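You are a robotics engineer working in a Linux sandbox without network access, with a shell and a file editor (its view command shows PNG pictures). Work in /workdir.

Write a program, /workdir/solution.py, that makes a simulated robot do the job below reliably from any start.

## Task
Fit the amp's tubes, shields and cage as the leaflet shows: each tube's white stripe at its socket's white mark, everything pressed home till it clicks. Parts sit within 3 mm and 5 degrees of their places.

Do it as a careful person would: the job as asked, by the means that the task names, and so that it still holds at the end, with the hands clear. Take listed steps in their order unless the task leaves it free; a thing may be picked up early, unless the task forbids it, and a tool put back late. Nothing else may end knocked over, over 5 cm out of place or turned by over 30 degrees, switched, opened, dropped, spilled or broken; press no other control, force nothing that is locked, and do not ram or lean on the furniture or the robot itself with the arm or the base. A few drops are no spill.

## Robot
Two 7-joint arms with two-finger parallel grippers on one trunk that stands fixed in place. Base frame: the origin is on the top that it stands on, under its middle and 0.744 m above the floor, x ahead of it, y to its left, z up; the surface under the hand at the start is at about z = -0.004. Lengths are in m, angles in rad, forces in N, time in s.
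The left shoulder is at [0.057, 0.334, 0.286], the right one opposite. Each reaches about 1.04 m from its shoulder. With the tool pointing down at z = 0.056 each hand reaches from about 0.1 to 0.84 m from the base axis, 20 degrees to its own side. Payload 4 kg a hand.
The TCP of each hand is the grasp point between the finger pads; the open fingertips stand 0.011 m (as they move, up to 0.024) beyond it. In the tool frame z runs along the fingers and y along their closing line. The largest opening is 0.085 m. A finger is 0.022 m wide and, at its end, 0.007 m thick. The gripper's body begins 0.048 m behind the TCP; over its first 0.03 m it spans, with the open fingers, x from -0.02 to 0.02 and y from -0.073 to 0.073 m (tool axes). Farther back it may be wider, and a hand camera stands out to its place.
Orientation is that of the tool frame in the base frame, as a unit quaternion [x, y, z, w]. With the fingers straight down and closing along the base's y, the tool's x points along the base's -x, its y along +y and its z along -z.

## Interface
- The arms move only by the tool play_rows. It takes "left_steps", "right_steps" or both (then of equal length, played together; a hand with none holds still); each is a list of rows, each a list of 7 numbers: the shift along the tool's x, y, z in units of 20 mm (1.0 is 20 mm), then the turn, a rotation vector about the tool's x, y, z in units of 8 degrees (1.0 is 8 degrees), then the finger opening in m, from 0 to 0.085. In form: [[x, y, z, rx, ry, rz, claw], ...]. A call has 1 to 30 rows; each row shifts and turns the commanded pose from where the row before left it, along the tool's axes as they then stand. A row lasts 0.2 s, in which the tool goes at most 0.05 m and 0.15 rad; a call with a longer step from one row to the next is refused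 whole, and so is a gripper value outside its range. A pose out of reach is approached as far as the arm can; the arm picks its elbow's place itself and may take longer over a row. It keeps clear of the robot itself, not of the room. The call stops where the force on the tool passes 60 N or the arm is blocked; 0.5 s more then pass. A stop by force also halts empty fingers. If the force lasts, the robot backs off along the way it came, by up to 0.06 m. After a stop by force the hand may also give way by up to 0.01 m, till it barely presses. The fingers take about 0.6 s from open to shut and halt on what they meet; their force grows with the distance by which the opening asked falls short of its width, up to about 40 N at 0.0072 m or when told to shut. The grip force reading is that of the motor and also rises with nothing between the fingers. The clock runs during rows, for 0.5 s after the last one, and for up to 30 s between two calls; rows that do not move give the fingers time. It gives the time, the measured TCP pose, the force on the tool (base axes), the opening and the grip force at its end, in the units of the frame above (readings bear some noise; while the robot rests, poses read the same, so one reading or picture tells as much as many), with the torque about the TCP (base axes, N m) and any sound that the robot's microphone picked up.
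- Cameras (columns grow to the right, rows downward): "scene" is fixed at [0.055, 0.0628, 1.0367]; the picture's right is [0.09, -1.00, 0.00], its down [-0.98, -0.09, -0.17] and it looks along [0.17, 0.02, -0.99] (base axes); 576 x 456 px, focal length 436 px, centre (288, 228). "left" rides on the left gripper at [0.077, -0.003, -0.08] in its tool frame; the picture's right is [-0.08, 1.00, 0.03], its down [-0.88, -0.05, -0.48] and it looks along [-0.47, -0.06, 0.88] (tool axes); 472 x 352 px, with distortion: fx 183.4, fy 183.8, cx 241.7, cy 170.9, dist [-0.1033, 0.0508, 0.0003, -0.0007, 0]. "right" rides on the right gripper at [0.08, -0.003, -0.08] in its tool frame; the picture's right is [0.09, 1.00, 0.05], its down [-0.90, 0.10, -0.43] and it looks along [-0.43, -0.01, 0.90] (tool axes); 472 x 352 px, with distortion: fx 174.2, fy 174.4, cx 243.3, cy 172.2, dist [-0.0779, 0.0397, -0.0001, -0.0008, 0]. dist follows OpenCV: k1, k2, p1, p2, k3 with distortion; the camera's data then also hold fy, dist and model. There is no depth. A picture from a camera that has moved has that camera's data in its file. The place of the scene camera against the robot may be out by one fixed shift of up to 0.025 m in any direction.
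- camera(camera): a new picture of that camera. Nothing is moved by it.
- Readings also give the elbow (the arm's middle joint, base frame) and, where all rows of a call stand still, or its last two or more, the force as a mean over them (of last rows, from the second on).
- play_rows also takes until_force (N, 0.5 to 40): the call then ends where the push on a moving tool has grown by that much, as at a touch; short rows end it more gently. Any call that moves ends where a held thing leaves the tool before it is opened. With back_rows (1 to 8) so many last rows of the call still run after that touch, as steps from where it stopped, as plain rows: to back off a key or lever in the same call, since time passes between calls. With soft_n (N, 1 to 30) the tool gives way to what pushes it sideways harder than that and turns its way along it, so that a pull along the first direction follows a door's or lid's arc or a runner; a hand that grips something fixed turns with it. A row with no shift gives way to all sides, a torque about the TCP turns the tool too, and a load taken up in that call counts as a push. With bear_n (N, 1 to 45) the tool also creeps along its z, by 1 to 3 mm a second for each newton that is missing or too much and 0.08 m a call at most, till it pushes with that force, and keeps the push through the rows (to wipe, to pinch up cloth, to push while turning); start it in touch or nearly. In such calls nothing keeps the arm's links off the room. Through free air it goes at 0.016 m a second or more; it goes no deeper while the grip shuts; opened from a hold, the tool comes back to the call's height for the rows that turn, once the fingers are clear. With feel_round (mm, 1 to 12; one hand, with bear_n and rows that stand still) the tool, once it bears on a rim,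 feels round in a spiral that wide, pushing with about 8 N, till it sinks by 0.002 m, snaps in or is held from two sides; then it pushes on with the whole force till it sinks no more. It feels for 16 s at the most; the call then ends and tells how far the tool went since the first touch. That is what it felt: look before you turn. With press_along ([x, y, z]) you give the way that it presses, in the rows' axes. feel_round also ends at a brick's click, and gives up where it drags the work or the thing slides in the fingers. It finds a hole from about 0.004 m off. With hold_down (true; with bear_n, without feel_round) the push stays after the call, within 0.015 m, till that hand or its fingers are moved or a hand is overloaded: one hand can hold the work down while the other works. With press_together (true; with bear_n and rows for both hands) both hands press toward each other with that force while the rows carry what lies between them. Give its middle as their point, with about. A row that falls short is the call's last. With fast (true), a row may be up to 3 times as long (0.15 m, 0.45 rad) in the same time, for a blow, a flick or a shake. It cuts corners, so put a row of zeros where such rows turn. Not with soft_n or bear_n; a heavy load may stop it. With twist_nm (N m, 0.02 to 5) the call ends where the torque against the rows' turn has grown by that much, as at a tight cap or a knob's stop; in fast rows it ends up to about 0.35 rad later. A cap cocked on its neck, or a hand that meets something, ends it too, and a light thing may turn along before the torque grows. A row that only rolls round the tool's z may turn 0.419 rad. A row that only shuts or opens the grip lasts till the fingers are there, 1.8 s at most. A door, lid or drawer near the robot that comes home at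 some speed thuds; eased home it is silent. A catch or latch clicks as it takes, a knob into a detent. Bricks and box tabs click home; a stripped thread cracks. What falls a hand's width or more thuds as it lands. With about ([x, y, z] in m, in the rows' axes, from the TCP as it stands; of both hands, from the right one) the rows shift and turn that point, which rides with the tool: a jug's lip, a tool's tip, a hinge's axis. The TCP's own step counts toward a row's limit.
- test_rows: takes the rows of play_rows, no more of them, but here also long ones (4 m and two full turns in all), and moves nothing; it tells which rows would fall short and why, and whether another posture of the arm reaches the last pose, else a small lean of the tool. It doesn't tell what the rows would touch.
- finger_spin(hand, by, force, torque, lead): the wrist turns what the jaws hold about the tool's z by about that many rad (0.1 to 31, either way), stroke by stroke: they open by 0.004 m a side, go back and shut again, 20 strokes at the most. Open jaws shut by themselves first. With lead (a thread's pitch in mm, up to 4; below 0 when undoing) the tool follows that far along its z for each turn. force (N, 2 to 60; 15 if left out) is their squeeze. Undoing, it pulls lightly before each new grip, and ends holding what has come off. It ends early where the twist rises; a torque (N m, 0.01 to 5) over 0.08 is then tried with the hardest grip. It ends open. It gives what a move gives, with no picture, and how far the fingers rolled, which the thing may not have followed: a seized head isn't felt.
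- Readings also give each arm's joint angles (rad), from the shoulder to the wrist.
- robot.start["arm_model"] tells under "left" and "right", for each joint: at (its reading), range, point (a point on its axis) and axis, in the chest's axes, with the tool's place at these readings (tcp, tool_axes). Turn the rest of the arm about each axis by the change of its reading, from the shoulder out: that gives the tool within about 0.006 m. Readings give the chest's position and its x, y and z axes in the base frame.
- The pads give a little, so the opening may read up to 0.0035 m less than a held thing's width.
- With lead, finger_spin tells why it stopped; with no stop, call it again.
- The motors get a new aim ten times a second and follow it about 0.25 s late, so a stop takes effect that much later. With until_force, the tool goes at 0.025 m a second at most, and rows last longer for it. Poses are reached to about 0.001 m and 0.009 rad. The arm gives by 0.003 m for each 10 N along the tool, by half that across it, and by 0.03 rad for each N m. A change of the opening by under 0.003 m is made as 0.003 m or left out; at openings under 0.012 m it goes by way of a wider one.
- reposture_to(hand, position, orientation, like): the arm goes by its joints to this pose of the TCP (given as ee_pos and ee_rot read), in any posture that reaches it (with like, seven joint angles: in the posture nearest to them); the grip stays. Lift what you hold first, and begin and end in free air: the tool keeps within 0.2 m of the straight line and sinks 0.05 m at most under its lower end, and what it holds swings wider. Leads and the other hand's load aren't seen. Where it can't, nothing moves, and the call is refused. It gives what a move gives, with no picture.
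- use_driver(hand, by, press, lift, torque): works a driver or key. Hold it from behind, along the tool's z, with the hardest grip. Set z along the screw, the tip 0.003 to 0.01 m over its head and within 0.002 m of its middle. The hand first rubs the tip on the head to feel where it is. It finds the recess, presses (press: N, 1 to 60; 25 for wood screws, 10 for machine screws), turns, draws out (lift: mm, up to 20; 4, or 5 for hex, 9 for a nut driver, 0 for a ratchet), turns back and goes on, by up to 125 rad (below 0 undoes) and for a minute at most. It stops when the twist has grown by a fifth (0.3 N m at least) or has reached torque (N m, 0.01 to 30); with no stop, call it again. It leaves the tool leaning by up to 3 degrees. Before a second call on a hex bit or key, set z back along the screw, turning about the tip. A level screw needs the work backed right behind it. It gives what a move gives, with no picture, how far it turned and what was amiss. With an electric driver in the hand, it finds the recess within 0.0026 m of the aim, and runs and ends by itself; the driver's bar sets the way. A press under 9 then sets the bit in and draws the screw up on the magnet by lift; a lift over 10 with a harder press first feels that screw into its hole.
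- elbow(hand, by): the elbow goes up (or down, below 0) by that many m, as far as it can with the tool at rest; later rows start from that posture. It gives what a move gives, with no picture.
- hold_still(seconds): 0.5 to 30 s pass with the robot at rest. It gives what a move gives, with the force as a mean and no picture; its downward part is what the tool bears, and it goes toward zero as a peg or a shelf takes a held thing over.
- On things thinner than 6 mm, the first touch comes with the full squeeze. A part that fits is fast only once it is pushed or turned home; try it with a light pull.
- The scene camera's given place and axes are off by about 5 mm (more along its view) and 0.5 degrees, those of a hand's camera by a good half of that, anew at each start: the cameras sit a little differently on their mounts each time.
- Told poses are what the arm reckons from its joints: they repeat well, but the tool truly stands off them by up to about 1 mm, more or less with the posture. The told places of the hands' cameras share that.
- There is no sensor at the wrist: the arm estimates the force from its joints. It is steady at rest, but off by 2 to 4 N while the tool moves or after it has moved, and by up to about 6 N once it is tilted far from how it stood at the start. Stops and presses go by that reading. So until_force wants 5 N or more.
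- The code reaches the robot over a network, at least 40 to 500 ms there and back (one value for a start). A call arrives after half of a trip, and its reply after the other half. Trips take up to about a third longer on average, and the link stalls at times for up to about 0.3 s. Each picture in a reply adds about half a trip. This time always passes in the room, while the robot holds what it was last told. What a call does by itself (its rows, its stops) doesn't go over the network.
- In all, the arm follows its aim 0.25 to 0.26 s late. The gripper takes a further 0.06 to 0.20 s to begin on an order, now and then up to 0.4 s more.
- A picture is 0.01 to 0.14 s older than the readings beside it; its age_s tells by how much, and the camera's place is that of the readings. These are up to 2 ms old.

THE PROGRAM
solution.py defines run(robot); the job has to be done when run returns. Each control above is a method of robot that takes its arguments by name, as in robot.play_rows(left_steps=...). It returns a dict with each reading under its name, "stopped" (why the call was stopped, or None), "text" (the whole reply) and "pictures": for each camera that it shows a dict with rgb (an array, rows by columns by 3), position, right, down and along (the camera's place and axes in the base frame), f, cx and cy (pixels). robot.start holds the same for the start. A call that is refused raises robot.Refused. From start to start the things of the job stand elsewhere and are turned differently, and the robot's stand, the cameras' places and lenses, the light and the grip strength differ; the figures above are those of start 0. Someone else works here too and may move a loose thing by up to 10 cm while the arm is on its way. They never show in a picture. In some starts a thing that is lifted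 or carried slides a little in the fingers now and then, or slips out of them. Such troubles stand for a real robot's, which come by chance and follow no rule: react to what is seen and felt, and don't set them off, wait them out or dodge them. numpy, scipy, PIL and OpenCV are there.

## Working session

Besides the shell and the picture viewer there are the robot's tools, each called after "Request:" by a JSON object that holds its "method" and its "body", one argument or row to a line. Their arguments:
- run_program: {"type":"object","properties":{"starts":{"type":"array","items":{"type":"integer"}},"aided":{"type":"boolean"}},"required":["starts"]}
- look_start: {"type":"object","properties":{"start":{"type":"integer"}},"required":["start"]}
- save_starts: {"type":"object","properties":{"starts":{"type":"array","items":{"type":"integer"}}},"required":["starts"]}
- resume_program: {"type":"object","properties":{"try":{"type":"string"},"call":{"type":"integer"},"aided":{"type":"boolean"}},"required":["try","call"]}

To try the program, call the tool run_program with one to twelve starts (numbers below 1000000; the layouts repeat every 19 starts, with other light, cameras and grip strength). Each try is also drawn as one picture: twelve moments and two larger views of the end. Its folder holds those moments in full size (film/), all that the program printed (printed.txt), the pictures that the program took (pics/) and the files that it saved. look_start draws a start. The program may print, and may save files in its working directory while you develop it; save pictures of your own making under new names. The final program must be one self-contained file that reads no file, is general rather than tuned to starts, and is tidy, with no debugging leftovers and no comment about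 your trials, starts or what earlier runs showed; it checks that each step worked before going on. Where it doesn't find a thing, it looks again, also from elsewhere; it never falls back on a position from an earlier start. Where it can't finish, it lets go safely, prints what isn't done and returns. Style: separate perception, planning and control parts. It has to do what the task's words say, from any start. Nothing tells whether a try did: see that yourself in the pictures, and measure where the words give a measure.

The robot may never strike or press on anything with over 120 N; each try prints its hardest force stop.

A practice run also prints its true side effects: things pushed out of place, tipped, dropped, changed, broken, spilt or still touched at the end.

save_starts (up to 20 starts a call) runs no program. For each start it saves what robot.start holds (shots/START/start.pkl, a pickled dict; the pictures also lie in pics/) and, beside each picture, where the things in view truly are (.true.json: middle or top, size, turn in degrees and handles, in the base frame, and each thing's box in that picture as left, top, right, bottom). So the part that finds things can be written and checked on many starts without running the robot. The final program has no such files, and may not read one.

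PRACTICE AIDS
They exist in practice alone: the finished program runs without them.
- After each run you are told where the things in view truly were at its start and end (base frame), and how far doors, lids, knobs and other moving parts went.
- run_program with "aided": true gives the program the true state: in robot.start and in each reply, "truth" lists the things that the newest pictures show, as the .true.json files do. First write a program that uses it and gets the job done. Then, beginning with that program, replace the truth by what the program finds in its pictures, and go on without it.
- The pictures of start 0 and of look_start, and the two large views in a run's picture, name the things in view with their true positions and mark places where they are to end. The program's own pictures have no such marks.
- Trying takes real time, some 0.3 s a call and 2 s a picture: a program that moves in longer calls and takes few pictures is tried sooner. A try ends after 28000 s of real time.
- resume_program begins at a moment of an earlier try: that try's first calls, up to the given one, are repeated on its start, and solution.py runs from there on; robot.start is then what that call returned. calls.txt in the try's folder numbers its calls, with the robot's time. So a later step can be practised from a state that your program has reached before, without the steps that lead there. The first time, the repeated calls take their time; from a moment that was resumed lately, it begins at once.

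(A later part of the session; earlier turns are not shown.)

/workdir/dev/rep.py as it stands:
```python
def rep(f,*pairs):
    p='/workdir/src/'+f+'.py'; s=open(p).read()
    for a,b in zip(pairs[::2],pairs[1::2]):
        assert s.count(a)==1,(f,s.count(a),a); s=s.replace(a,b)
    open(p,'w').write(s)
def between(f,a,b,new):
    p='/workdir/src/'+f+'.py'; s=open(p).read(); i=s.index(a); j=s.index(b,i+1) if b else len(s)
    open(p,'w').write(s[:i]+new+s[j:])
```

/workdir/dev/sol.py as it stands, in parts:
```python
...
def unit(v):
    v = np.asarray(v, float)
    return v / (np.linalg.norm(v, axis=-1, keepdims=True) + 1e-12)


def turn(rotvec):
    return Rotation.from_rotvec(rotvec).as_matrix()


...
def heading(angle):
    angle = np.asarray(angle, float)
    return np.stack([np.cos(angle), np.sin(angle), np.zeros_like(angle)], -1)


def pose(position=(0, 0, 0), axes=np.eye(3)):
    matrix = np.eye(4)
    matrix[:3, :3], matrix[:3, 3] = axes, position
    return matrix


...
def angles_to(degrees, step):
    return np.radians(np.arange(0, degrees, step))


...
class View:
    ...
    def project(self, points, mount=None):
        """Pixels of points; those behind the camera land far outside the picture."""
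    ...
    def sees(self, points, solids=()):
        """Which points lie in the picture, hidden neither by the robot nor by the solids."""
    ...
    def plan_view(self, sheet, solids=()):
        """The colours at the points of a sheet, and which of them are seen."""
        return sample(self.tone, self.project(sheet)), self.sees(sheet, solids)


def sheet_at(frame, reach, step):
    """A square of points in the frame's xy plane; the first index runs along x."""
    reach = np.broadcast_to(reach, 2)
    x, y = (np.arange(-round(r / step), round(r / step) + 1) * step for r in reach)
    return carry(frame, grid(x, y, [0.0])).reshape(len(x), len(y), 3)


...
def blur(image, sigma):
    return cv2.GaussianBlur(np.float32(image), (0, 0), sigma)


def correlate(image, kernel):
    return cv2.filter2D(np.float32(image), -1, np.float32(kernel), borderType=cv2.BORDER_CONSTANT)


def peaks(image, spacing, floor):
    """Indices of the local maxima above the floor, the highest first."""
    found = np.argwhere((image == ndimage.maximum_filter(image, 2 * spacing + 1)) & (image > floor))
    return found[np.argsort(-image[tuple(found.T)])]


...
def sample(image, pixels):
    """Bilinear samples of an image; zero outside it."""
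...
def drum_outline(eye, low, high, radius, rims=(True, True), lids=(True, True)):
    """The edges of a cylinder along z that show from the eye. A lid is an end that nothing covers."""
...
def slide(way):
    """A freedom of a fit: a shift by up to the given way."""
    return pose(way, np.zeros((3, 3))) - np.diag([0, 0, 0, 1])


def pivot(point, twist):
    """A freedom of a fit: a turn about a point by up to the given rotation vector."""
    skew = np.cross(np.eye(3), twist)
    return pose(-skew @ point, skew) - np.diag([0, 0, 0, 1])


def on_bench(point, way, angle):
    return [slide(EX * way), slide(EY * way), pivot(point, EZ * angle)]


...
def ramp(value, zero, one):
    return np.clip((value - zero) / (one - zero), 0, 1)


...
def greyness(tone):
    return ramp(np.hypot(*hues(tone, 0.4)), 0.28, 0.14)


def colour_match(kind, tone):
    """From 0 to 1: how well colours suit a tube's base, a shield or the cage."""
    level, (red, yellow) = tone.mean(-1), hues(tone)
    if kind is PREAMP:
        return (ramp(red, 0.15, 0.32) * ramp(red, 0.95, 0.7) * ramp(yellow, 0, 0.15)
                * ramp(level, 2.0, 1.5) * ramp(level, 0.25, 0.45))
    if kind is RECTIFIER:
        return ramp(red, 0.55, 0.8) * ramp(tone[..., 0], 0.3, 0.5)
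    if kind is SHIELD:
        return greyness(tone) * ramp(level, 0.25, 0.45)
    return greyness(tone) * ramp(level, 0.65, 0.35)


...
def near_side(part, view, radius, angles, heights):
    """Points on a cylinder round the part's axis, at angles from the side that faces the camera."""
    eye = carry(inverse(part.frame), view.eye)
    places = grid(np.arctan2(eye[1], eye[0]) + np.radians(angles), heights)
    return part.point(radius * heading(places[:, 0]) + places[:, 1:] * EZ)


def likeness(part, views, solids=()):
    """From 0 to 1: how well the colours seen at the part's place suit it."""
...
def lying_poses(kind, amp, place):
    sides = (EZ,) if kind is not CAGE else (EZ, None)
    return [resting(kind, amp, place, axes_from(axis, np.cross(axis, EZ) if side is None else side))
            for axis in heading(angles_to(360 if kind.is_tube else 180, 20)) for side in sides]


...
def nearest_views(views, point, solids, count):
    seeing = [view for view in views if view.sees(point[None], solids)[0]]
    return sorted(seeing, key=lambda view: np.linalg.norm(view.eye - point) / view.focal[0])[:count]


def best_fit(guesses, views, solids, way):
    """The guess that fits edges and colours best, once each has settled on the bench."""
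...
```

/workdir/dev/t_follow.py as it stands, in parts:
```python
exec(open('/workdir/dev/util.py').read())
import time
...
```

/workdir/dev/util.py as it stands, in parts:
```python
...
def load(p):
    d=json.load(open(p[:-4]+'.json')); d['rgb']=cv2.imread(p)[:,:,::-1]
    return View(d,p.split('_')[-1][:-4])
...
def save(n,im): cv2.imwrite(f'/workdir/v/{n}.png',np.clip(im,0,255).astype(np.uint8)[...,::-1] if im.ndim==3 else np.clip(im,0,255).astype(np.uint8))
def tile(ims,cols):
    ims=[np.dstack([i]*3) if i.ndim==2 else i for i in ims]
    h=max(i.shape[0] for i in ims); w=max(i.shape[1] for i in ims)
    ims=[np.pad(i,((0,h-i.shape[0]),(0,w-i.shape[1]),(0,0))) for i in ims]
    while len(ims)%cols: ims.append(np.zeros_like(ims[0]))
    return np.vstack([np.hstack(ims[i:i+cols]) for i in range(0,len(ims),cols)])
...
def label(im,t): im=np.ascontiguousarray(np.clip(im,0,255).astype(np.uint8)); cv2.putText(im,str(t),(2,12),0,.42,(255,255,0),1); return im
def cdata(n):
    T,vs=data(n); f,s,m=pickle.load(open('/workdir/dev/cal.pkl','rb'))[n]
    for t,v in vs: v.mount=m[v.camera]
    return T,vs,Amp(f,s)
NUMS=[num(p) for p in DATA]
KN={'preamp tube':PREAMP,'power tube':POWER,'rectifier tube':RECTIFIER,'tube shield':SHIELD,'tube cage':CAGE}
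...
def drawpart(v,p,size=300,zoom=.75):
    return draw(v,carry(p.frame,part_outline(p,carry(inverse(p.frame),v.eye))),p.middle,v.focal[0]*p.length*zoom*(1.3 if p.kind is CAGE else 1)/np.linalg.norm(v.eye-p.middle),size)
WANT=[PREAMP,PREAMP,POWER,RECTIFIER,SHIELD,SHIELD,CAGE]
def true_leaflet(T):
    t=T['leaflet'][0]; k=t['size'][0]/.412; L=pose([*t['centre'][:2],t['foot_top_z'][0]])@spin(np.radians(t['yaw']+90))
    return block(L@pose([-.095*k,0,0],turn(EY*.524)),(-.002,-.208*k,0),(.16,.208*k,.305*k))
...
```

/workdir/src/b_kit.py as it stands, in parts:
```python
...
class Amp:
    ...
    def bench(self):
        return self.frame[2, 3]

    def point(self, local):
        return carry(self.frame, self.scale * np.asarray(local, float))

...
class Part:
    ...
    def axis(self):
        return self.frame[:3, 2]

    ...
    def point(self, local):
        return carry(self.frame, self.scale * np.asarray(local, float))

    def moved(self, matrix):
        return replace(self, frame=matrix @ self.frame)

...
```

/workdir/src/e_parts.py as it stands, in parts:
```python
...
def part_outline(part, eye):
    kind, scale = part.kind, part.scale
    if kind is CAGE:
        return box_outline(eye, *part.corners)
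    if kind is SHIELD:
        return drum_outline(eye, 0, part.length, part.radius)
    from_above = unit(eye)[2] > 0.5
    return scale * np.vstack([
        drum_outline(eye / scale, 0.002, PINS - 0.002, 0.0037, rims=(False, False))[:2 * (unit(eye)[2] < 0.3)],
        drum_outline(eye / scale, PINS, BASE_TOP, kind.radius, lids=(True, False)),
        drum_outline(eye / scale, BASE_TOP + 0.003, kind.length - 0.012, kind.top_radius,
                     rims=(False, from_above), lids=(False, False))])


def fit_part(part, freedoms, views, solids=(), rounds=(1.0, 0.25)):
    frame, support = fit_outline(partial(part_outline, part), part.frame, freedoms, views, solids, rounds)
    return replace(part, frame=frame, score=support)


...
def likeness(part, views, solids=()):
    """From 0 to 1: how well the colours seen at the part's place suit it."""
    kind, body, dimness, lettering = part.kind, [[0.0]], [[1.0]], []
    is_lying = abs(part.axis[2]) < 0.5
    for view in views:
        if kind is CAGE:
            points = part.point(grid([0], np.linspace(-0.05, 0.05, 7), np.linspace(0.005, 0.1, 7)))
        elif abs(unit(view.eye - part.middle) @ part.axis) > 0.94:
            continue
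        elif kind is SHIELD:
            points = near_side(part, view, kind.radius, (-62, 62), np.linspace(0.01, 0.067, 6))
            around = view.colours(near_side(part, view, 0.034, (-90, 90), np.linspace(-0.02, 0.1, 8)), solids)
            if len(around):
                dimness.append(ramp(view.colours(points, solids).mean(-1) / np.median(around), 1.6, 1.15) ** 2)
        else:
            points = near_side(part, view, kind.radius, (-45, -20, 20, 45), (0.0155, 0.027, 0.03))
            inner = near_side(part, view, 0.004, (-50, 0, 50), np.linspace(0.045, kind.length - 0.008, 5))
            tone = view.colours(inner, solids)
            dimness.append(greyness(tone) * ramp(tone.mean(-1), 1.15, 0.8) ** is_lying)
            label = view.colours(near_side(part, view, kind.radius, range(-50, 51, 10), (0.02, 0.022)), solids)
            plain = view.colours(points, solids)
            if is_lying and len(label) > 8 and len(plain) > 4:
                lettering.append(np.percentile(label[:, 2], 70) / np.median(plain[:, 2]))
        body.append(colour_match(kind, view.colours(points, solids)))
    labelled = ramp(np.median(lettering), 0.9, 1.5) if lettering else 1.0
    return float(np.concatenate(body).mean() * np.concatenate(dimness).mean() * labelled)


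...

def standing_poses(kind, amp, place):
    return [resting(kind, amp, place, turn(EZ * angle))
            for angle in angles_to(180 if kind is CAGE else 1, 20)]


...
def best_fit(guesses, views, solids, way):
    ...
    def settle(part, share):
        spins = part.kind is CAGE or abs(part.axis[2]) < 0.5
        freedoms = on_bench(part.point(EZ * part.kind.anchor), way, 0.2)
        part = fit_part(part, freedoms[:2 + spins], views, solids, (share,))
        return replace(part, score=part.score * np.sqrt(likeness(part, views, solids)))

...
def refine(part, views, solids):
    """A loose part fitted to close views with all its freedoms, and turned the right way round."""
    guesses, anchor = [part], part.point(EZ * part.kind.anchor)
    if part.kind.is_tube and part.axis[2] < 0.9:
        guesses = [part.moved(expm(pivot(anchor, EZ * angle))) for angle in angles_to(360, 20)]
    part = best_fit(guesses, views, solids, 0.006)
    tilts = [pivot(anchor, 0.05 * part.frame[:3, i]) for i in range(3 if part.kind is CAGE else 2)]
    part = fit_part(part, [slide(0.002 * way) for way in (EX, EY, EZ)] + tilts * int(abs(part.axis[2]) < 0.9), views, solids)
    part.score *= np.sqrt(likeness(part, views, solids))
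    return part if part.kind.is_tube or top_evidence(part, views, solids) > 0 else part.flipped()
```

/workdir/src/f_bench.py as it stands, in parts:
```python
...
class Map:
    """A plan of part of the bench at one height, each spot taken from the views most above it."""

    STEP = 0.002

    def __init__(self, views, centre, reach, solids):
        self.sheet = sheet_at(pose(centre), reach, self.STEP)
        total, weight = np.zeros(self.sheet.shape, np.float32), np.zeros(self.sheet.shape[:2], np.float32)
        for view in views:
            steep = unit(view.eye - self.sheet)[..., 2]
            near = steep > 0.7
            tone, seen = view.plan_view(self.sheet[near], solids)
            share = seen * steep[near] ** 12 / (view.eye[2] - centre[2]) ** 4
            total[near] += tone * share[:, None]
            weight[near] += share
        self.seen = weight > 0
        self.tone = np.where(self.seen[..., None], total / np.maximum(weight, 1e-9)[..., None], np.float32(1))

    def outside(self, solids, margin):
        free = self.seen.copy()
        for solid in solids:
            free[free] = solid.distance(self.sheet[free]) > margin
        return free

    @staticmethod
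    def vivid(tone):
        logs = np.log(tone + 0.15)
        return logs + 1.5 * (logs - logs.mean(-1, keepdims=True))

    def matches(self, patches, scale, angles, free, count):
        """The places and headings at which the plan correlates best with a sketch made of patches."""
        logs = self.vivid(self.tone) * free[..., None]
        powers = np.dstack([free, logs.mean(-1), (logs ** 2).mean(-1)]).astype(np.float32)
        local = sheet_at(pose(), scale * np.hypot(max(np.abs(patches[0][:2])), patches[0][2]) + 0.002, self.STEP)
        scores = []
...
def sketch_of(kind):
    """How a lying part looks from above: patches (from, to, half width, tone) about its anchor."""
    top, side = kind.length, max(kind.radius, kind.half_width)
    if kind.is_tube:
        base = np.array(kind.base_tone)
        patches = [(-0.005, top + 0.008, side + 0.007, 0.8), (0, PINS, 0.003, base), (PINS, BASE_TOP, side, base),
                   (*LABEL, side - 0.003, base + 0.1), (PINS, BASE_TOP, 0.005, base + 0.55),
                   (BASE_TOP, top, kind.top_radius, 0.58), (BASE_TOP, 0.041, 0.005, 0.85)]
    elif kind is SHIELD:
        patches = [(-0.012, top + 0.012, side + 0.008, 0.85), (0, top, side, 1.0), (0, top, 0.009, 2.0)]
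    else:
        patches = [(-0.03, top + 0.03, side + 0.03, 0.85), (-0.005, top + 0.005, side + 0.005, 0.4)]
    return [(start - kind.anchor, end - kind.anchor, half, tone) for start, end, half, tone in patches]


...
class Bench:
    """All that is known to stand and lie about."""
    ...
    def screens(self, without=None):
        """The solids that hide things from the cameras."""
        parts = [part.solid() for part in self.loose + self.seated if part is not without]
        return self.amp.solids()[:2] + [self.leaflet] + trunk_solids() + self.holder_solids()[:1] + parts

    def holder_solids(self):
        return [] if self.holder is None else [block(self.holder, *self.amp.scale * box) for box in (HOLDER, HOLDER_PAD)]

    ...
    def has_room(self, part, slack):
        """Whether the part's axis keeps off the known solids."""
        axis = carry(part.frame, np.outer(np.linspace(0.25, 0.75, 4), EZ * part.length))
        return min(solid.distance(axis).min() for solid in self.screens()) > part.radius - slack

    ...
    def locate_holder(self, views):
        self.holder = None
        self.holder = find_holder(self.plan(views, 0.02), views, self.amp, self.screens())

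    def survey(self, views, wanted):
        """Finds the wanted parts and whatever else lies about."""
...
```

View /workdir/v/s9.png

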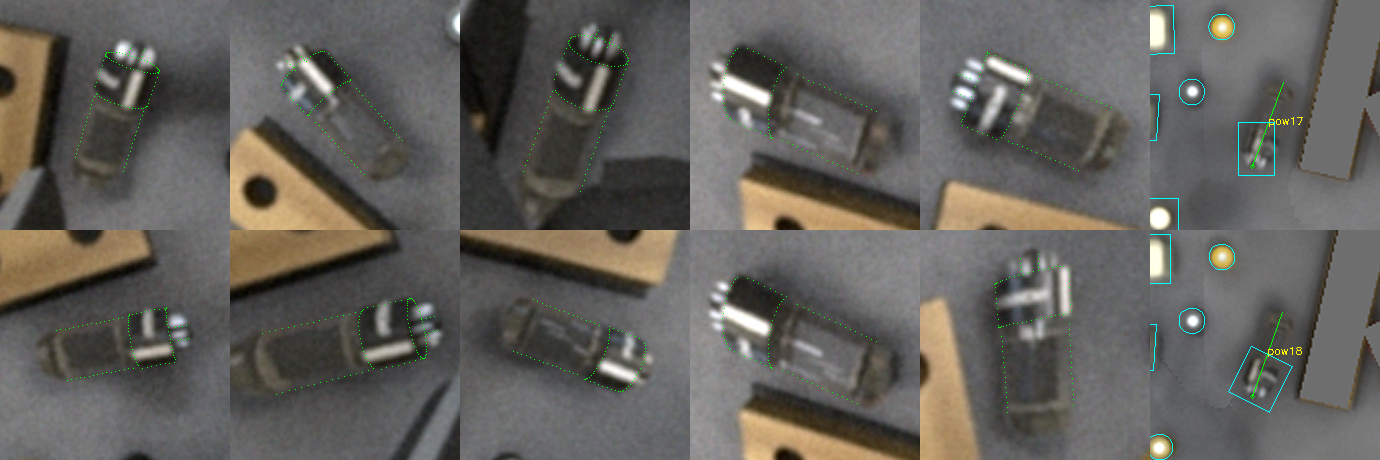

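```bash
cd /workdir && cat > dev/surveys.py <<'E'
# list of (name, views, bench(with holder), truth dict kind->centres)
def all_surveys(pat='02*'):
    for n in NUMS: yield ('d',n)
    for p in sorted(glob.glob(f'/workdir/runs/{pat}/n/*_survey.pkl')): yield ('r',p)
def get_survey(key):
    if key[0]=='d':
        T,vs,amp=cdata(key[1]); V=[v for t,v in vs[:2]]+[v for t,v in vs if t=='survey']
        b=Bench(amp,true_leaflet(T)); b.locate_holder(V)
        return str(key[1]),V,b,{k:[np.array(t['centre']) for t in T[n]] for n,k in KN.items()},WANT
    k=pickle.load(open(key[1],'rb')); b=k['bench']; T={}
    for p in b.loose: T.setdefault(p.kind,[]).append(p.middle)
    name=key[1].split('/')[3]+'/'+key[1].split('/')[-1][:3]
    if name.startswith('020_start9'): T[POWER]=[np.array([.388,.293,.014] if int(name[-3:])<10 else [.316,.323,.014])]
    b.loose=[]; b.clutter=[]
    return name,k['views'],b,T,k['wanted']
E
cat > /tmp/c.py <<'E'
exec(open('/workdir/dev/util.py').read()); exec(open('/workdir/dev/surveys.py').read())
from multiprocessing import Pool
cv2.setNumThreads(1)
def edge_map(views,centre,reach,solids,power):
    sheet=sheet_at(pose(centre),reach,.002); tot=np.zeros(sheet.shape[:2],complex); w=np.zeros(sheet.shape[:2]); busy=w.copy()
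    for v in views:
        steep=unit(v.eye-sheet)[...,2]; near=steep>.7
        tone,seen=v.plan_view(sheet[near],solids); L=np.zeros(w.shape); S=np.zeros(w.shape,bool); L[near]=np.log(tone.mean(-1)+.15); S[near]=seen
        S=ndimage.binary_erosion(S); a,b=np.gradient(L); g=a+1j*b
        sh=S*steep**power/(v.eye[2]-centre[2])**4
        tot+=sh*g**2/(abs(g)**2+.05**2); w+=sh; busy+=sh*abs(g)
    return tot/np.maximum(w,1e-9),busy/np.maximum(w,1e-9)
def one(key):
    name,V,b,T,W=get_survey(key)
    C=[(k,c) for k in (POWER,) for c in T.get(k,[]) if c[2]<b.amp.bench+.025]
    if not C: return None
    plan=b.plan(V,.016); free=plan.outside(b.screens()+b.holder_solids(),.002)
    D,busy=edge_map(V,(0.33,0,b.amp.bench+.016*b.amp.scale),(.39,.54),b.screens(),12)
    s=name
    for k,c in C:
        M=plan.matches(sketch_of(k),b.amp.scale,angles_to(360,15),free,60); off=(k.length/2-k.anchor)*b.amp.scale
        s+=' ncc %s'%[j for j,(p,a) in enumerate(M) if np.linalg.norm((p+off*heading(a)-c)[:2])<.009][:1]
        bz=blur(busy*free,3.5); P=peaks(bz,5,0)
        s+=' busy %s'%[(j,round(float(np.linalg.norm((plan.sheet[tuple(p)]-c)[:2])-off)*1000)) for j,p in enumerate(P[:80]) if np.linalg.norm((plan.sheet[tuple(p)]-c)[:2])<.04][:1]
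        local=sheet_at(pose(),.07,.002); sc=[]
        for a in angles_to(360,10):
            al,ac,_=np.moveaxis(local@turn(EZ*a)/b.amp.scale,-1,0); al=al+k.anchor
            E=-(D*np.exp(-2j*a)).real*free
            sides=[]
            for sg in(-1,1):
                K=np.exp(-.5*((ac-sg*k.radius)/.0015)**2)*(al>PINS)*(al<k.length-.012); sides.append(correlate(E,K/K.sum()))
            K=1.*(abs(ac)<.011)*(al>0.002)*(al<BASE_TOP)
            sc.append(np.sqrt(np.maximum(sides[0]+.1,0)*np.maximum(sides[1]+.1,0))*correlate(np.minimum(busy,.2)*free,K/K.sum()))
        ang=angles_to(360,10)[np.argmax(sc,0)]; sc=np.max(sc,0); P=peaks(sc,5,0)[:60]
        s+=' edge %s top %.3f %.3f'%([(j,round(float(sc[tuple(p)]),3)) for j,p in enumerate(P) if np.linalg.norm((plan.sheet[tuple(p)]+off*heading(ang[tuple(p)])-c)[:2])<.008][:1],sc[tuple(P[0])],sc[tuple(P[10])])
    return s
with Pool(2) as P:
    for s in P.imap(one,list(all_surveys())):
        if s: print(s,flush=True)
E
timeout 570 python3 /tmp/c.py
```

```text
0 ncc [0] busy [(0, 4)] edge [(8, 0.085)] top 0.100 0.065
1 ncc [0] busy [(0, 17)] edge [(14, 0.063)] top 0.098 0.072
3 ncc [4] busy [(0, 4)] edge [(8, 0.078)] top 0.104 0.064
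4 ncc [0] busy [(0, 0)] edge [(5, 0.078)] top 0.085 0.063
6 ncc [] busy [(0, 4)] edge [(3, 0.081)] top 0.104 0.059
9 ncc [48] busy [(5, -2)] edge [(13, 0.06)] top 0.125 0.065
10 ncc [0] busy [(0, 6)] edge [(5, 0.089)] top 0.111 0.075
11 ncc [0] busy [(0, 7)] edge [(0, 0.098)] top 0.098 0.064
15 ncc [] busy [(0, 6)] edge [(2, 0.096)] top 0.111 0.069
16 ncc [0] busy [(0, 3)] edge [(4, 0.093)] top 0.100 0.083
17 ncc [0] busy [(0, 6)] edge [(8, 0.087)] top 0.118 0.074
20 ncc [1] busy [(0, 12)] edge [(11, 0.065)] top 0.094 0.070
22 ncc [29] busy [(0, 4)] edge [(8, 0.074)] top 0.098 0.073
28 ncc [18] busy [(0, 1)] edge [(6, 0.08)] top 0.111 0.063
020_start0/004 ncc [0] busy [(0, 2)] edge [(3, 0.084)] top 0.118 0.071
020_start4/004 ncc [0] busy [(1, 4)] edge [(9, 0.07)] top 0.096 0.070
020_start9/004 ncc [] busy [(2, 3)] edge [(13, 0.067)] top 0.120 0.074
020_start9/005 ncc [59] busy [(2, 3)] edge [(8, 0.075)] top 0.123 0.071
020_start9/097 ncc [23] busy [(0, 4)] edge [(6, 0.078)] top 0.126 0.068
020_start9/098 ncc [] busy [(1, 5)] edge [(10, 0.064)] top 0.127 0.064
020_start9/101 ncc [32] busy [(1, 2)] edge [(12, 0.067)] top 0.121 0.072
020_start9/102 ncc [] busy [(1, 3)] edge [(10, 0.065)] top 0.124 0.065
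020_start9/105 ncc [33] busy [(0, 7)] edge [(11, 0.07)] top 0.117 0.072
020_start9/106 ncc [] busy [(1, 5)] edge [(12, 0.065)] top 0.123 0.066
020_start9/109 ncc [33] busy [(1, 3)] edge [(11, 0.065)] top 0.122 0.068
020_start9/110 ncc [] busy [(1, 5)] edge [(9, 0.07)] top 0.126 0.069
020_start9/113 ncc [44] busy [(1, 4)] edge [(6, 0.073)] top 0.115 0.067
020_start9/114 ncc [] busy [(0, 3)] edge [(6, 0.072)] top 0.125 0.069
```

```bash
cd /workdir && cat > /tmp/e.py <<'E'
exec(open('/workdir/dev/rep.py').read())
between('f_bench','''    """A plan of part of the bench''','    def outside','''    """A plan of part of the bench at one height, each spot taken from the views most above it.

    It holds each spot's colour, and how busy the pictures are there.
    """

    STEP = 0.002

    def __init__(self, views, centre, reach, solids):
        self.sheet = sheet_at(pose(centre), reach, self.STEP)
        total = np.zeros(self.sheet.shape, np.float32)
        weight, rises = np.zeros((2, *self.sheet.shape[:2]), np.float32)
        for view in views:
            steep = unit(view.eye - self.sheet)[..., 2]
            near = steep > 0.7
            tone, seen = view.plan_view(self.sheet[near], solids)
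            share = seen * steep[near] ** 12 / (view.eye[2] - centre[2]) ** 4
            light = np.full(near.shape, np.nan)
            light[near] = np.where(seen, np.log(tone.mean(-1) + 0.15), np.nan)
            rises[near] += np.nan_to_num(np.hypot(*np.gradient(light))[near]) * share
            total[near] += tone * share[:, None]
            weight[near] += share
        self.seen = weight > 0
        self.tone = np.where(self.seen[..., None], total / np.maximum(weight, 1e-9)[..., None], np.float32(1))
        self.busy = rises / np.maximum(weight, 1e-9)

''')
rep('f_bench','''        if kind is SHIELD:
            for place, _ in high_plan''','''        if kind.is_tube:
            for cell in peaks(blur(plan.busy * free, 3.5), 5, 0)[:12]:
                poses = [part.moved(pose(0.005 * part.axis)) for part in lying_poses(kind, amp, plan.sheet[tuple(cell)])]
                yield [part for part in poses if self.has_room(part, 0.012)], 0.008
        if kind is SHIELD:
            for place, _ in high_plan''')
rep('e_parts','''    return greyness(tone) * ramp(level, 0.65, 0.35)''','''    return greyness(tone) * (ramp(level, 0.85, 0.5) if kind is POWER else ramp(level, 0.7, 0.4))''')
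E
python3 /tmp/e.py; cat > dev/t_sur.py <<'E'
exec(open('/workdir/dev/util.py').read()); exec(open('/workdir/dev/surveys.py').read())
import time
from multiprocessing import Pool
cv2.setNumThreads(1)
def one(key):
    name,V,b,T,W=get_survey(key); t0=time.time()
    b.survey(V,W); s=name.ljust(5)
    for k,C in T.items():
        C=np.array(C); F=[(np.linalg.norm(C-p.middle,axis=1),p) for p in DEBUG['found'] if p.kind is k]
        s+=' '+k.name[:3]+' '+','.join('%.0f'%(100*max([0]+[p.score for d,p in F if d[i]<.006]))+'^'*int(C[i][2]>b.amp.bench+.033) for i in range(len(C)))+'/%.0f'%(100*max([0]+[p.score for d,p in F if d.min()>.02]))
        s+=''.join('!' for d,p in F if p in b.loose and d.min()>.006)
    return s+f' {time.time()-t0:.0f}s'
keys=[k for k in all_surveys(sys.argv[1]) if (k[0]=='d' and len(sys.argv)>2) or k[0]=='r' and not ('020_start9/n/1' in k[1])]
with Pool(2) as P:
    for s in P.imap(one,keys): print(s,flush=True)
E
timeout 570 python3 dev/t_sur.py '020*' d
```

```text
0     pre 44,28/12 pow 35/14 rec 42^/0 shi 58,42/13 cag 52/1 18s
1     pre 46,52/35 pow 31/5 rec 41/9 shi 49,39/21 cag 57/2 21s
2     pre 39,23^/11 pow 37^/15 rec 28^/0 shi 40,37/19 cag 48/4 11s
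3     pre 54,48/13 pow 45/22 rec 42^/0 shi 49,44/23 cag 55/4 18s
4     pre 44,56/13 pow 43/17 rec 34^/0 shi 32,32/18 cag 49/3 17s
5     pre 52,49/18 pow 19^/6 rec 48/0 shi 46,46/16 cag 42/0 18s
6     pre 45,51/9 pow 42/18 rec 53/16 shi 34,49/22 cag 45/4 22s
7     pre 42,36/13 pow 34^/2 rec 42/19 shi 50,41/22 cag 43/1 14s
8     pre 47,47/20 pow 24^/3 rec 45^/0 shi 41,41/17 cag 51/3 12s
9     pre 30,21/4 pow 0/11 rec 24/0 shi 43,44/16 cag 58/1 18s
10    pre 44,44/6 pow 40/13 rec 50/5 shi 65,36/24 cag 59/5 20s
11    pre 43,25/23 pow 41/9 rec 49/0 shi 41^,35/23 cag 47/2 19s
12    pre 36,38/17 pow 37^/0 rec 46/0 shi 30,37/18 cag 41/2 13s
13    pre 35,29/13 pow 28^/3 rec 16^/0 shi 29,24/19 cag 39/2 12s
14    pre 25,44/6 pow 32^/2 rec 36/10 shi 47,37/19 cag 49/4 15s
15    pre 56,51/21 pow 48/9 rec 52^/0 shi 47,50/19 cag 53/10 18s
16    pre 49,51/18 pow 49/7 rec 49^/0 shi 58,64/19 cag 60/3 17s
17    pre 53,45/5 pow 45/10 rec 46/0 shi 48,56/17 cag 51/3 21s
18    pre 41,33/9 pow 23^/4 rec 39/0 shi 43,42/21 cag 45/5 13s
20    pre 37,41/20 pow 41/7 rec 39/7 shi 46/49! cag 56/13 21s
22    pre 41,43/22 pow 39/12 rec 37^/0 shi 43,38/22 cag 51/19 19s
28    pre 33,36/6 pow 31/16 rec 27/0 shi 42,44/20 cag 48/6 20s
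020_start0/004 rec 40^/0 cag 48/5 pre 52,53/9 pow 34/10 shi 52,45/28 20s
020_start12/004 pow 34^/0 cag 42/5 rec 44/0 pre 40,33/11 shi 37,30/16 15s
020_start4/004 rec 44^/0 cag 47/9 pre 46,32/34! pow 42/11 shi 36,34/17 21s
020_start5/004 pow 25^/0 cag 42/2 rec 49/0 pre 51,47/9 shi 45,40/21 14s
020_start5/120 cag 42/2 shi 45,36/28 8s
020_start7/004 pow 31^/3 cag 47/1 rec 42/8 pre 38,36/11 shi 42,41/24 15s
020_start9/004 cag 49/2 rec 23/0 pre 35,29/3 shi 49,48/15 pow 0/9 21s
020_start9/005 cag 48/3 rec 25/0 pre 34,29/4 shi 52,49/14 pow 26/8 25s
020_start9/097 cag 55/1 rec 28/0 shi 47,47/22 pow 17/6 17s
020_start9/098 cag 49/6 rec 24/0 shi 54,51/18 pow 19/6 21s
```

```bash
cd /workdir && cat > /tmp/c.py <<'E'
exec(open('/workdir/dev/util.py').read()); exec(open('/workdir/dev/surveys.py').read())
ims=[]
for key in (('d',9),('r',glob.glob('/workdir/runs/020_start9/n/004*')[0]),('r',glob.glob('/workdir/runs/020_start9/n/097*')[0])):
    name,V,b,T,W=get_survey(key); c=T[POWER][0]
    b.survey(V,[k for k in W if k in(CAGE,RECTIFIER,PREAMP)])
    plan=DEBUG['plan']; free=plan.outside(b.screens()+b.holder_solids(),.002)
    for j,cell in enumerate(peaks(blur(plan.busy * free, 3.5), 5, 0)[:12]):
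        p=plan.sheet[tuple(cell)]
        if np.linalg.norm(p-c)<.04:
            poses=[q.moved(pose(.005*q.axis)) for q in lying_poses(POWER,b.amp,p)]; ok=[q for q in poses if b.has_room(q,.012)]
            vs=nearest_views(V,p,b.screens(),5)
            f=best_fit(ok or poses,vs,b.screens(),.008)
            g=best_fit([min(poses,key=lambda q:np.linalg.norm(q.middle-c))],vs,b.screens(),.008)
            print(name,j,np.round(p,3),len(ok),[round(likeness(q,vs,b.screens()),2) for q in ok],'score %.2f like %.2f'%(f.score,likeness(f,vs,b.screens())),np.round(f.middle-c,3),g.score,likeness(g,vs,b.screens()),np.round(g.middle-c,3))
            ims+=[drawpart(v,g,260) for v in vs]
save('s9',tile(ims,5))
E
timeout 550 python3 /tmp/c.py
```

```text
9 6 [0.37  0.302 0.014] 13 [0.0, 0.16, 0.08, 0.02, 0.04, 0.05, 0.11, 0.14, 0.17, 0.29, 0.42, 0.59, 0.22] score 0.11 like 0.58 [-0.04  -0.011  0.001] 0.0 0.0 [ 0.007 -0.003  0.001]
020_start9/004 1 [0.366 0.306 0.014] 13 [0.49, 0.22, 0.12, 0.01, 0.01, 0.03, 0.02, 0.02, 0.0, 0.01, 0.14, 0.6, 0.61] score 0.09 like 0.58 [-0.042 -0.009 -0.   ] 0.06525533655837977 0.2395254771870978 [ 0.006 -0.01  -0.   ]
020_start9/097 1 [0.292 0.334 0.014] 16 [0.44, 0.11, 0.29, 0.38, 0.32, 0.25, 0.24, 0.1, 0.0, 0.0, 0.1, 0.06, 0.0, 0.24, 0.19, 0.61] score 0.17 like 0.50 [ 0. -0. -0.] 0.16749975735743905 0.5010846589921943 [ 0. -0. -0.]
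```

View /workdir/v/s9.png

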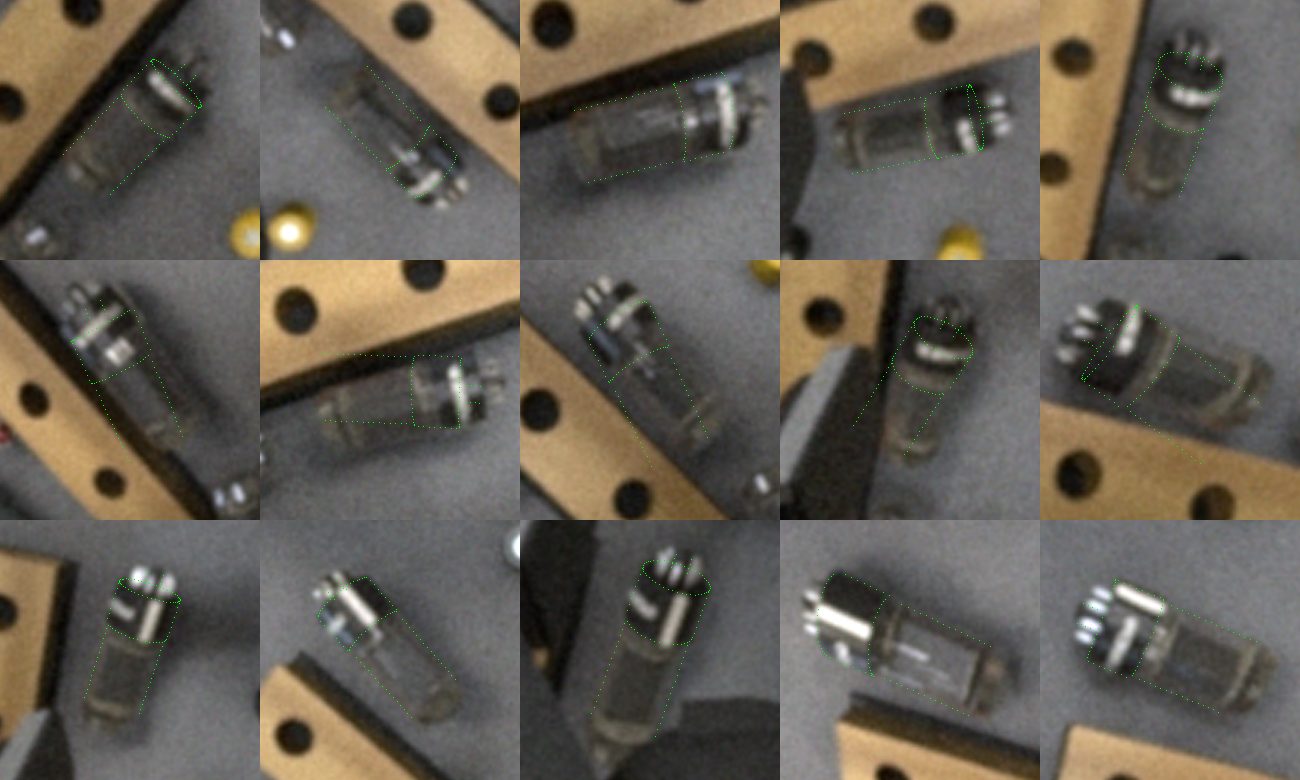

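```bash
cd /workdir && cp src/e_parts.py /tmp/e_parts_old.py && cat > /tmp/e.py <<'E'
exec(open('/workdir/dev/rep.py').read())
rep('e_parts','''        drum_outline(eye / scale, PINS, BASE_TOP, kind.radius, lids=(True, False)),
''','''        drum_outline(eye / scale, PINS, LABEL[0], kind.radius, lids=(True, False)),
        drum_outline(eye / scale, LABEL[1], BASE_TOP, kind.radius, lids=(False, False)),
''')
E
python3 /tmp/e.py; timeout 570 python3 dev/t_sur.py '020*' d | sed -E 's/ (shi|cag) [^ ]*//g'
```

```text
0     pre 39,26/10 pow 33/10 rec 31^/0 17s
1     pre 35,35/4 pow 21/9 rec 33/10 21s
2     pre 33,20^/12 pow 35^/12 rec 22^/0 11s
3     pre 44,41/11 pow 39/10 rec 29^/0 19s
4     pre 40,46/13 pow 36/15 rec 24^/0 19s
5     pre 41,42/11 pow 13^/6 rec 44/0 19s
6     pre 36,39/8 pow 41/14 rec 42/15 25s
7     pre 35,35/10 pow 25^/2 rec 38/16 15s
8     pre 38,37/14 pow 19^/19 rec 37^/0 19s
9     pre 33,24/4 pow 0/8 rec 27/0 19s
10    pre 32,22/5 pow 38/13 rec 42/9 20s
11    pre 34,24/18 pow 37/7 rec 41/0 20s
12    pre 32,38/11 pow 30^/0 rec 42/0 14s
13    pre 31,28/13 pow 25^/2 rec 15^/0 13s
14    pre 19,37/5 pow 24^/2 rec 36/7 16s
15    pre 45,44/19 pow 41/9 rec 41^/0 17s
16    pre 38,38/12 pow 46/9 rec 39^/0 18s
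17    pre 39,39/5 pow 37/8 rec 43/0 21s
18    pre 31,30/8 pow 21^/2 rec 35/0 14s
20    pre 29,25/8 pow 28/14 rec 34/10 22s
22    pre 37,40/21 pow 36/12 rec 28^/0 20s
28    pre 32,36/5 pow 28/10 rec 27/0 20s
020_start0/004 rec 31^/0 pre 38,41/7 pow 31/7 21s
020_start12/004 pow 25^/0 rec 39/0 pre 34,31/13 14s
020_start4/004 rec 31^/0 pre 37,0/31! pow 34/8 20s
020_start5/004 pow 22^/0 rec 41/0 pre 38,36/7 13s
020_start5/120 7s
020_start7/004 pow 24^/2 rec 33/7 pre 34,29/10 15s
020_start9/004 rec 21/0 pre 34,28/4 pow 31/6 21s
020_start9/005 rec 24/15 pre 31,26/4 pow 29/6 26s
020_start9/097 rec 24/0 pow 14/6 18s
020_start9/098 rec 26/0 pow 18/6 23s
```

```bash
cd /workdir && cp /tmp/e_parts_old.py src/e_parts.py && cat > /tmp/e.py <<'E'
exec(open('/workdir/dev/rep.py').read())
rep('e_parts','''        spins = part.kind is CAGE or abs(part.axis[2]) < 0.5
        freedoms = on_bench(part.point(EZ * part.kind.anchor), way, 0.2)
        part = fit_part(part, freedoms[:2 + spins], views, solids, (share,))
''','''        is_lying = abs(part.axis[2]) < 0.5
        freedoms = on_bench(part.point(EZ * part.kind.anchor), way, 0.2)
        if is_lying and part.kind.is_tube:
            freedoms[:2] = slide(0.0025 * part.axis), slide(way * np.cross(part.axis, EZ))
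        part = fit_part(part, freedoms[:2 + (is_lying or part.kind is CAGE)], views, solids, (share,))
''','''        guesses = [part.moved(expm(pivot(anchor, EZ * angle))) for angle in angles_to(360, 20)]
''','''        guesses = staggered([part.moved(expm(pivot(anchor, EZ * angle))) for angle in angles_to(360, 20)], -0.005)
''','''def standing_poses(''','''def staggered(parts, first):
    """Each part at three places along its axis."""
    return [part.moved(pose(way * part.axis)) for way in first + 0.005 * np.arange(3) for part in parts]


def standing_poses(''')
rep('f_bench','''            for cell in peaks(blur(plan.busy * free, 3.5), 5, 0)[:12]:
                poses = [part.moved(pose(0.005 * part.axis)) for part in lying_poses(kind, amp, plan.sheet[tuple(cell)])]
                yield [part for part in poses if self.has_room(part, 0.012)], 0.008
''','''            for cell in peaks(blur(plan.busy * free, 3.5), 5, 0)[:10]:
                poses = staggered(lying_poses(kind, amp, plan.sheet[tuple(cell)]), -0.001)
                yield [part for part in poses if self.has_room(part, 0.012)], 0.007
''')
s=open('/workdir/dev/t_sur.py').read()
s=s.replace("    return s+f' {time","""    ims=[]
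    for p in DEBUG['found']:
        if p.score>.2 and p.kind in T and np.linalg.norm(np.array(T[p.kind])-p.middle,axis=1).min()>.02:
            ims.append(label(drawpart(nearest_views(V,p.middle,(),1)[0],p,150),f'{name[-9:]} {p.kind.name[:3]}{p.score*100:.0f}'))
    return ims,s+f' {time""").replace("    for s in P.imap(one,keys): print(s,flush=True)","    I=[]\n    for i,s in P.imap(one,keys): print(s,flush=True); I+=i\nif I: save('false',tile(I[:60],10))")
open('/workdir/dev/t_sur.py','w').write(s)
E
python3 /tmp/e.py; timeout 579 python3 dev/t_sur.py '020*' d | sed -E 's/ (shi|cag) [^ ]*//g'
```

```text
0     pre 43,28/12 pow 37/13 rec 42^/0 23s
1     pre 46,51/5 pow 31/8 rec 41/11 29s
2     pre 39,23^/11 pow 37^/15 rec 28^/0 12s
3     pre 54,48/13 pow 45/11 rec 42^/0 26s
4     pre 45,55/13 pow 44/17 rec 34^/0 24s
5     pre 52,50/18 pow 19^/6 rec 46/0 22s
6     pre 44,55/9 pow 42/17 rec 51/13 31s
7     pre 43,34/13 pow 34^/2 rec 42/19 18s
8     pre 46,47/20 pow 24^/3 rec 45^/0 13s
9     pre 29,20/4 pow 25/7 rec 22/0 22s
10    pre 43,42/6 pow 42/12 rec 49/0 28s
11    pre 45,25/23 pow 41/7 rec 49/0 28s
12    pre 35,36/17 pow 37^/0 rec 47/0 15s
13    pre 35,29/13 pow 28^/3 rec 16^/0 14s
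14    pre 24,43/6 pow 32^/2 rec 36/9 19s
15    pre 52,48/21 pow 47/8 rec 52^/0 22s
16    pre 50,51/18 pow 49/7 rec 49^/0 23s
17    pre 53,46/5 pow 45/10 rec 45/0 27s
18    pre 41,30/17 pow 23^/4 rec 38/0 16s
20    pre 35,41/10 pow 40/7 rec 39/9 30s
22    pre 43,45/22 pow 39/13 rec 37^/0 25s
28    pre 33,38/6 pow 31/6 rec 26/0 24s
020_start0/004 rec 40^/0 pre 53,46/9 pow 32/8 24s
020_start12/004 pow 34^/0 rec 44/0 pre 42,33/11 16s
020_start4/004 rec 44^/0 pre 45,32/36! pow 41/14 27s
020_start5/004 pow 25^/0 rec 47/0 pre 52,47/9 16s
020_start5/120 8s
020_start7/004 pow 31^/3 rec 42/10 pre 38,39/11 18s
020_start9/004 rec 24/0 pre 34,29/3 pow 30/8 25s
020_start9/005 rec 25/0 pre 34,29/4 pow 29/6 29s
020_start9/097 rec 26/0 pow 17/5 22s
020_start9/098 rec 23/0 pow 20/7 25s
```

View /workdir/v/false.png

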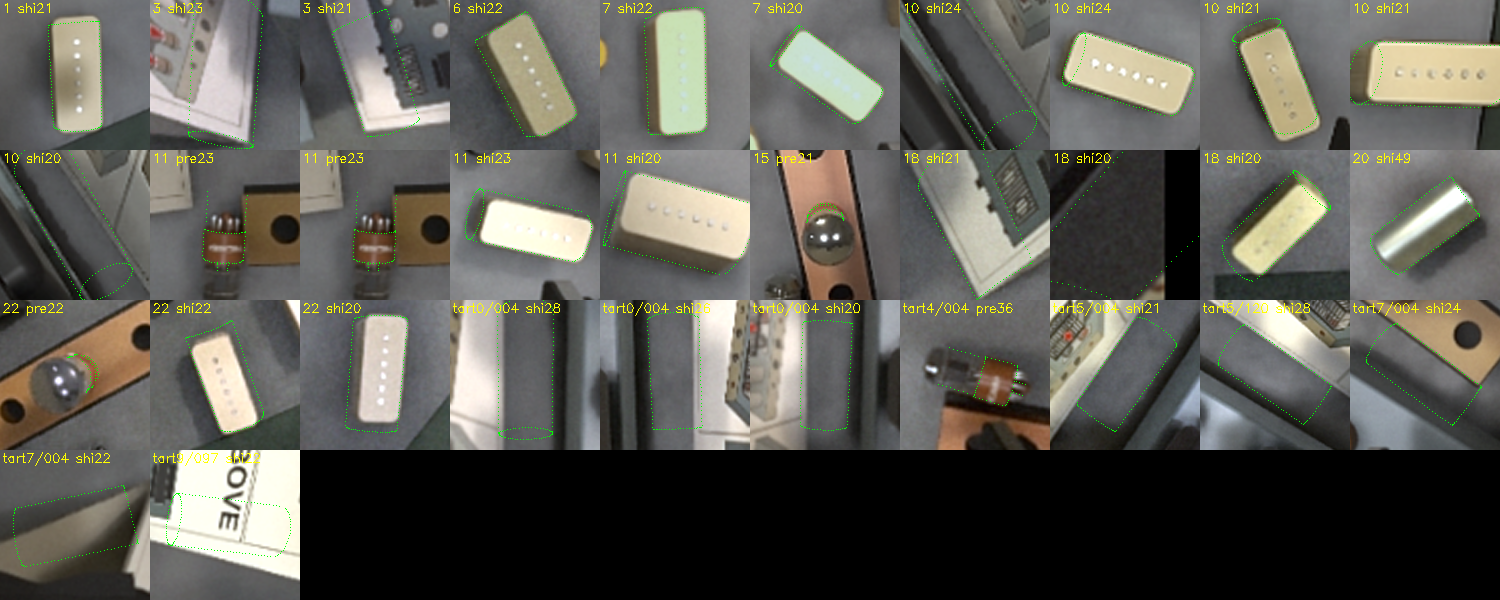

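```bash
cd /workdir && cat > /tmp/c.py <<'E'
exec(open('/workdir/dev/util.py').read()); exec(open('/workdir/dev/surveys.py').read())
from multiprocessing import Pool
cv2.setNumThreads(1)
def sheen(p,vs,solids):
    out=[]
    for v in vs:
        if abs(unit(v.eye-p.middle)@p.axis)>.94: continue
        pts=near_side(p,v,SHIELD.radius,range(-40,41,10),np.linspace(.012,.065,6)).reshape(9,6,3)
        seen=v.sees(pts,solids).all(0)
        if seen.sum()>2:
            L=np.log(np.median(sample(v.tone,v.project(pts[:,seen])).mean(-1),1)+.1)
            out.append(np.median(np.abs(np.diff(L))))
    return np.mean(out) if out else -1
def one(key):
    name,V,b,T,W=get_survey(key)
    b.survey(V,[SHIELD,SHIELD]); t=[];f=[]
    for p in DEBUG['found']:
        if abs(p.axis[2])>.5 or p.score<.14: continue
        d=np.linalg.norm(np.array(T[SHIELD])-p.middle,axis=1).min(); b.loose=[]
        if .006<d<.02 or min(np.linalg.norm(np.array(C)-p.middle,axis=1).min() for k,C in T.items() if k is not SHIELD)<.04: continue
        if d<.006 and len(t)>3: continue
        (t if d<.006 else f).append(round(100*sheen(p,nearest_views(V,p.middle,b.screens(),5),b.screens())))
    return set(t),f
with Pool(2) as P:
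    R=P.map(one,[k for k in all_surveys('020*') if not(k[0]=='r' and '020_start9/n/1' in k[1])])
print(sorted(x for t,f in R for x in t)); print(sorted(x for t,f in R for x in f))
E
timeout 550 python3 /tmp/c.py
```

```text
[8, 8, 10, 11, 11, 11, 11, 12, 12, 13, 13, 13, 13, 13, 14, 14, 14, 14, 14, 15, 15, 15, 15, 16, 16, 16, 17, 17, 17, 17, 17, 17, 17, 17, 17, 17, 17, 18, 18, 18, 18, 18, 18, 18, 18, 18, 19, 19, 19, 19, 20, 20, 20, 20, 20, 20, 22, 23, 23, 24, 25, 26]
[-100, -100, -100, -100, -100, -100, -100, -100, -100, -100, -100, -100, -100, -100, -100, -100, -100, -100, -100, -100, -100, -100, -100, -100, -100, -100, 1, 1, 1, 1, 1, 1, 1, 1, 1, 1, 1, 1, 1, 1, 1, 1, 1, 1, 1, 1, 1, 1, 1, 1, 1, 1, 1, 1, 2, 2, 2, 2, 2, 2, 2, 2, 2, 2, 2, 2, 2, 2, 2, 2, 2, 2, 2, 2, 2, 2, 3, 3, 3, 3, 3, 3, 3, 3, 3, 3, 3, 3, 3, 3, 3, 3, 3, 4, 4, 4, 4, 4, 4, 4, 5, 5, 6, 6, 6, 6, 6, 7, 7, 8, 9, 9, 12, 14]
```

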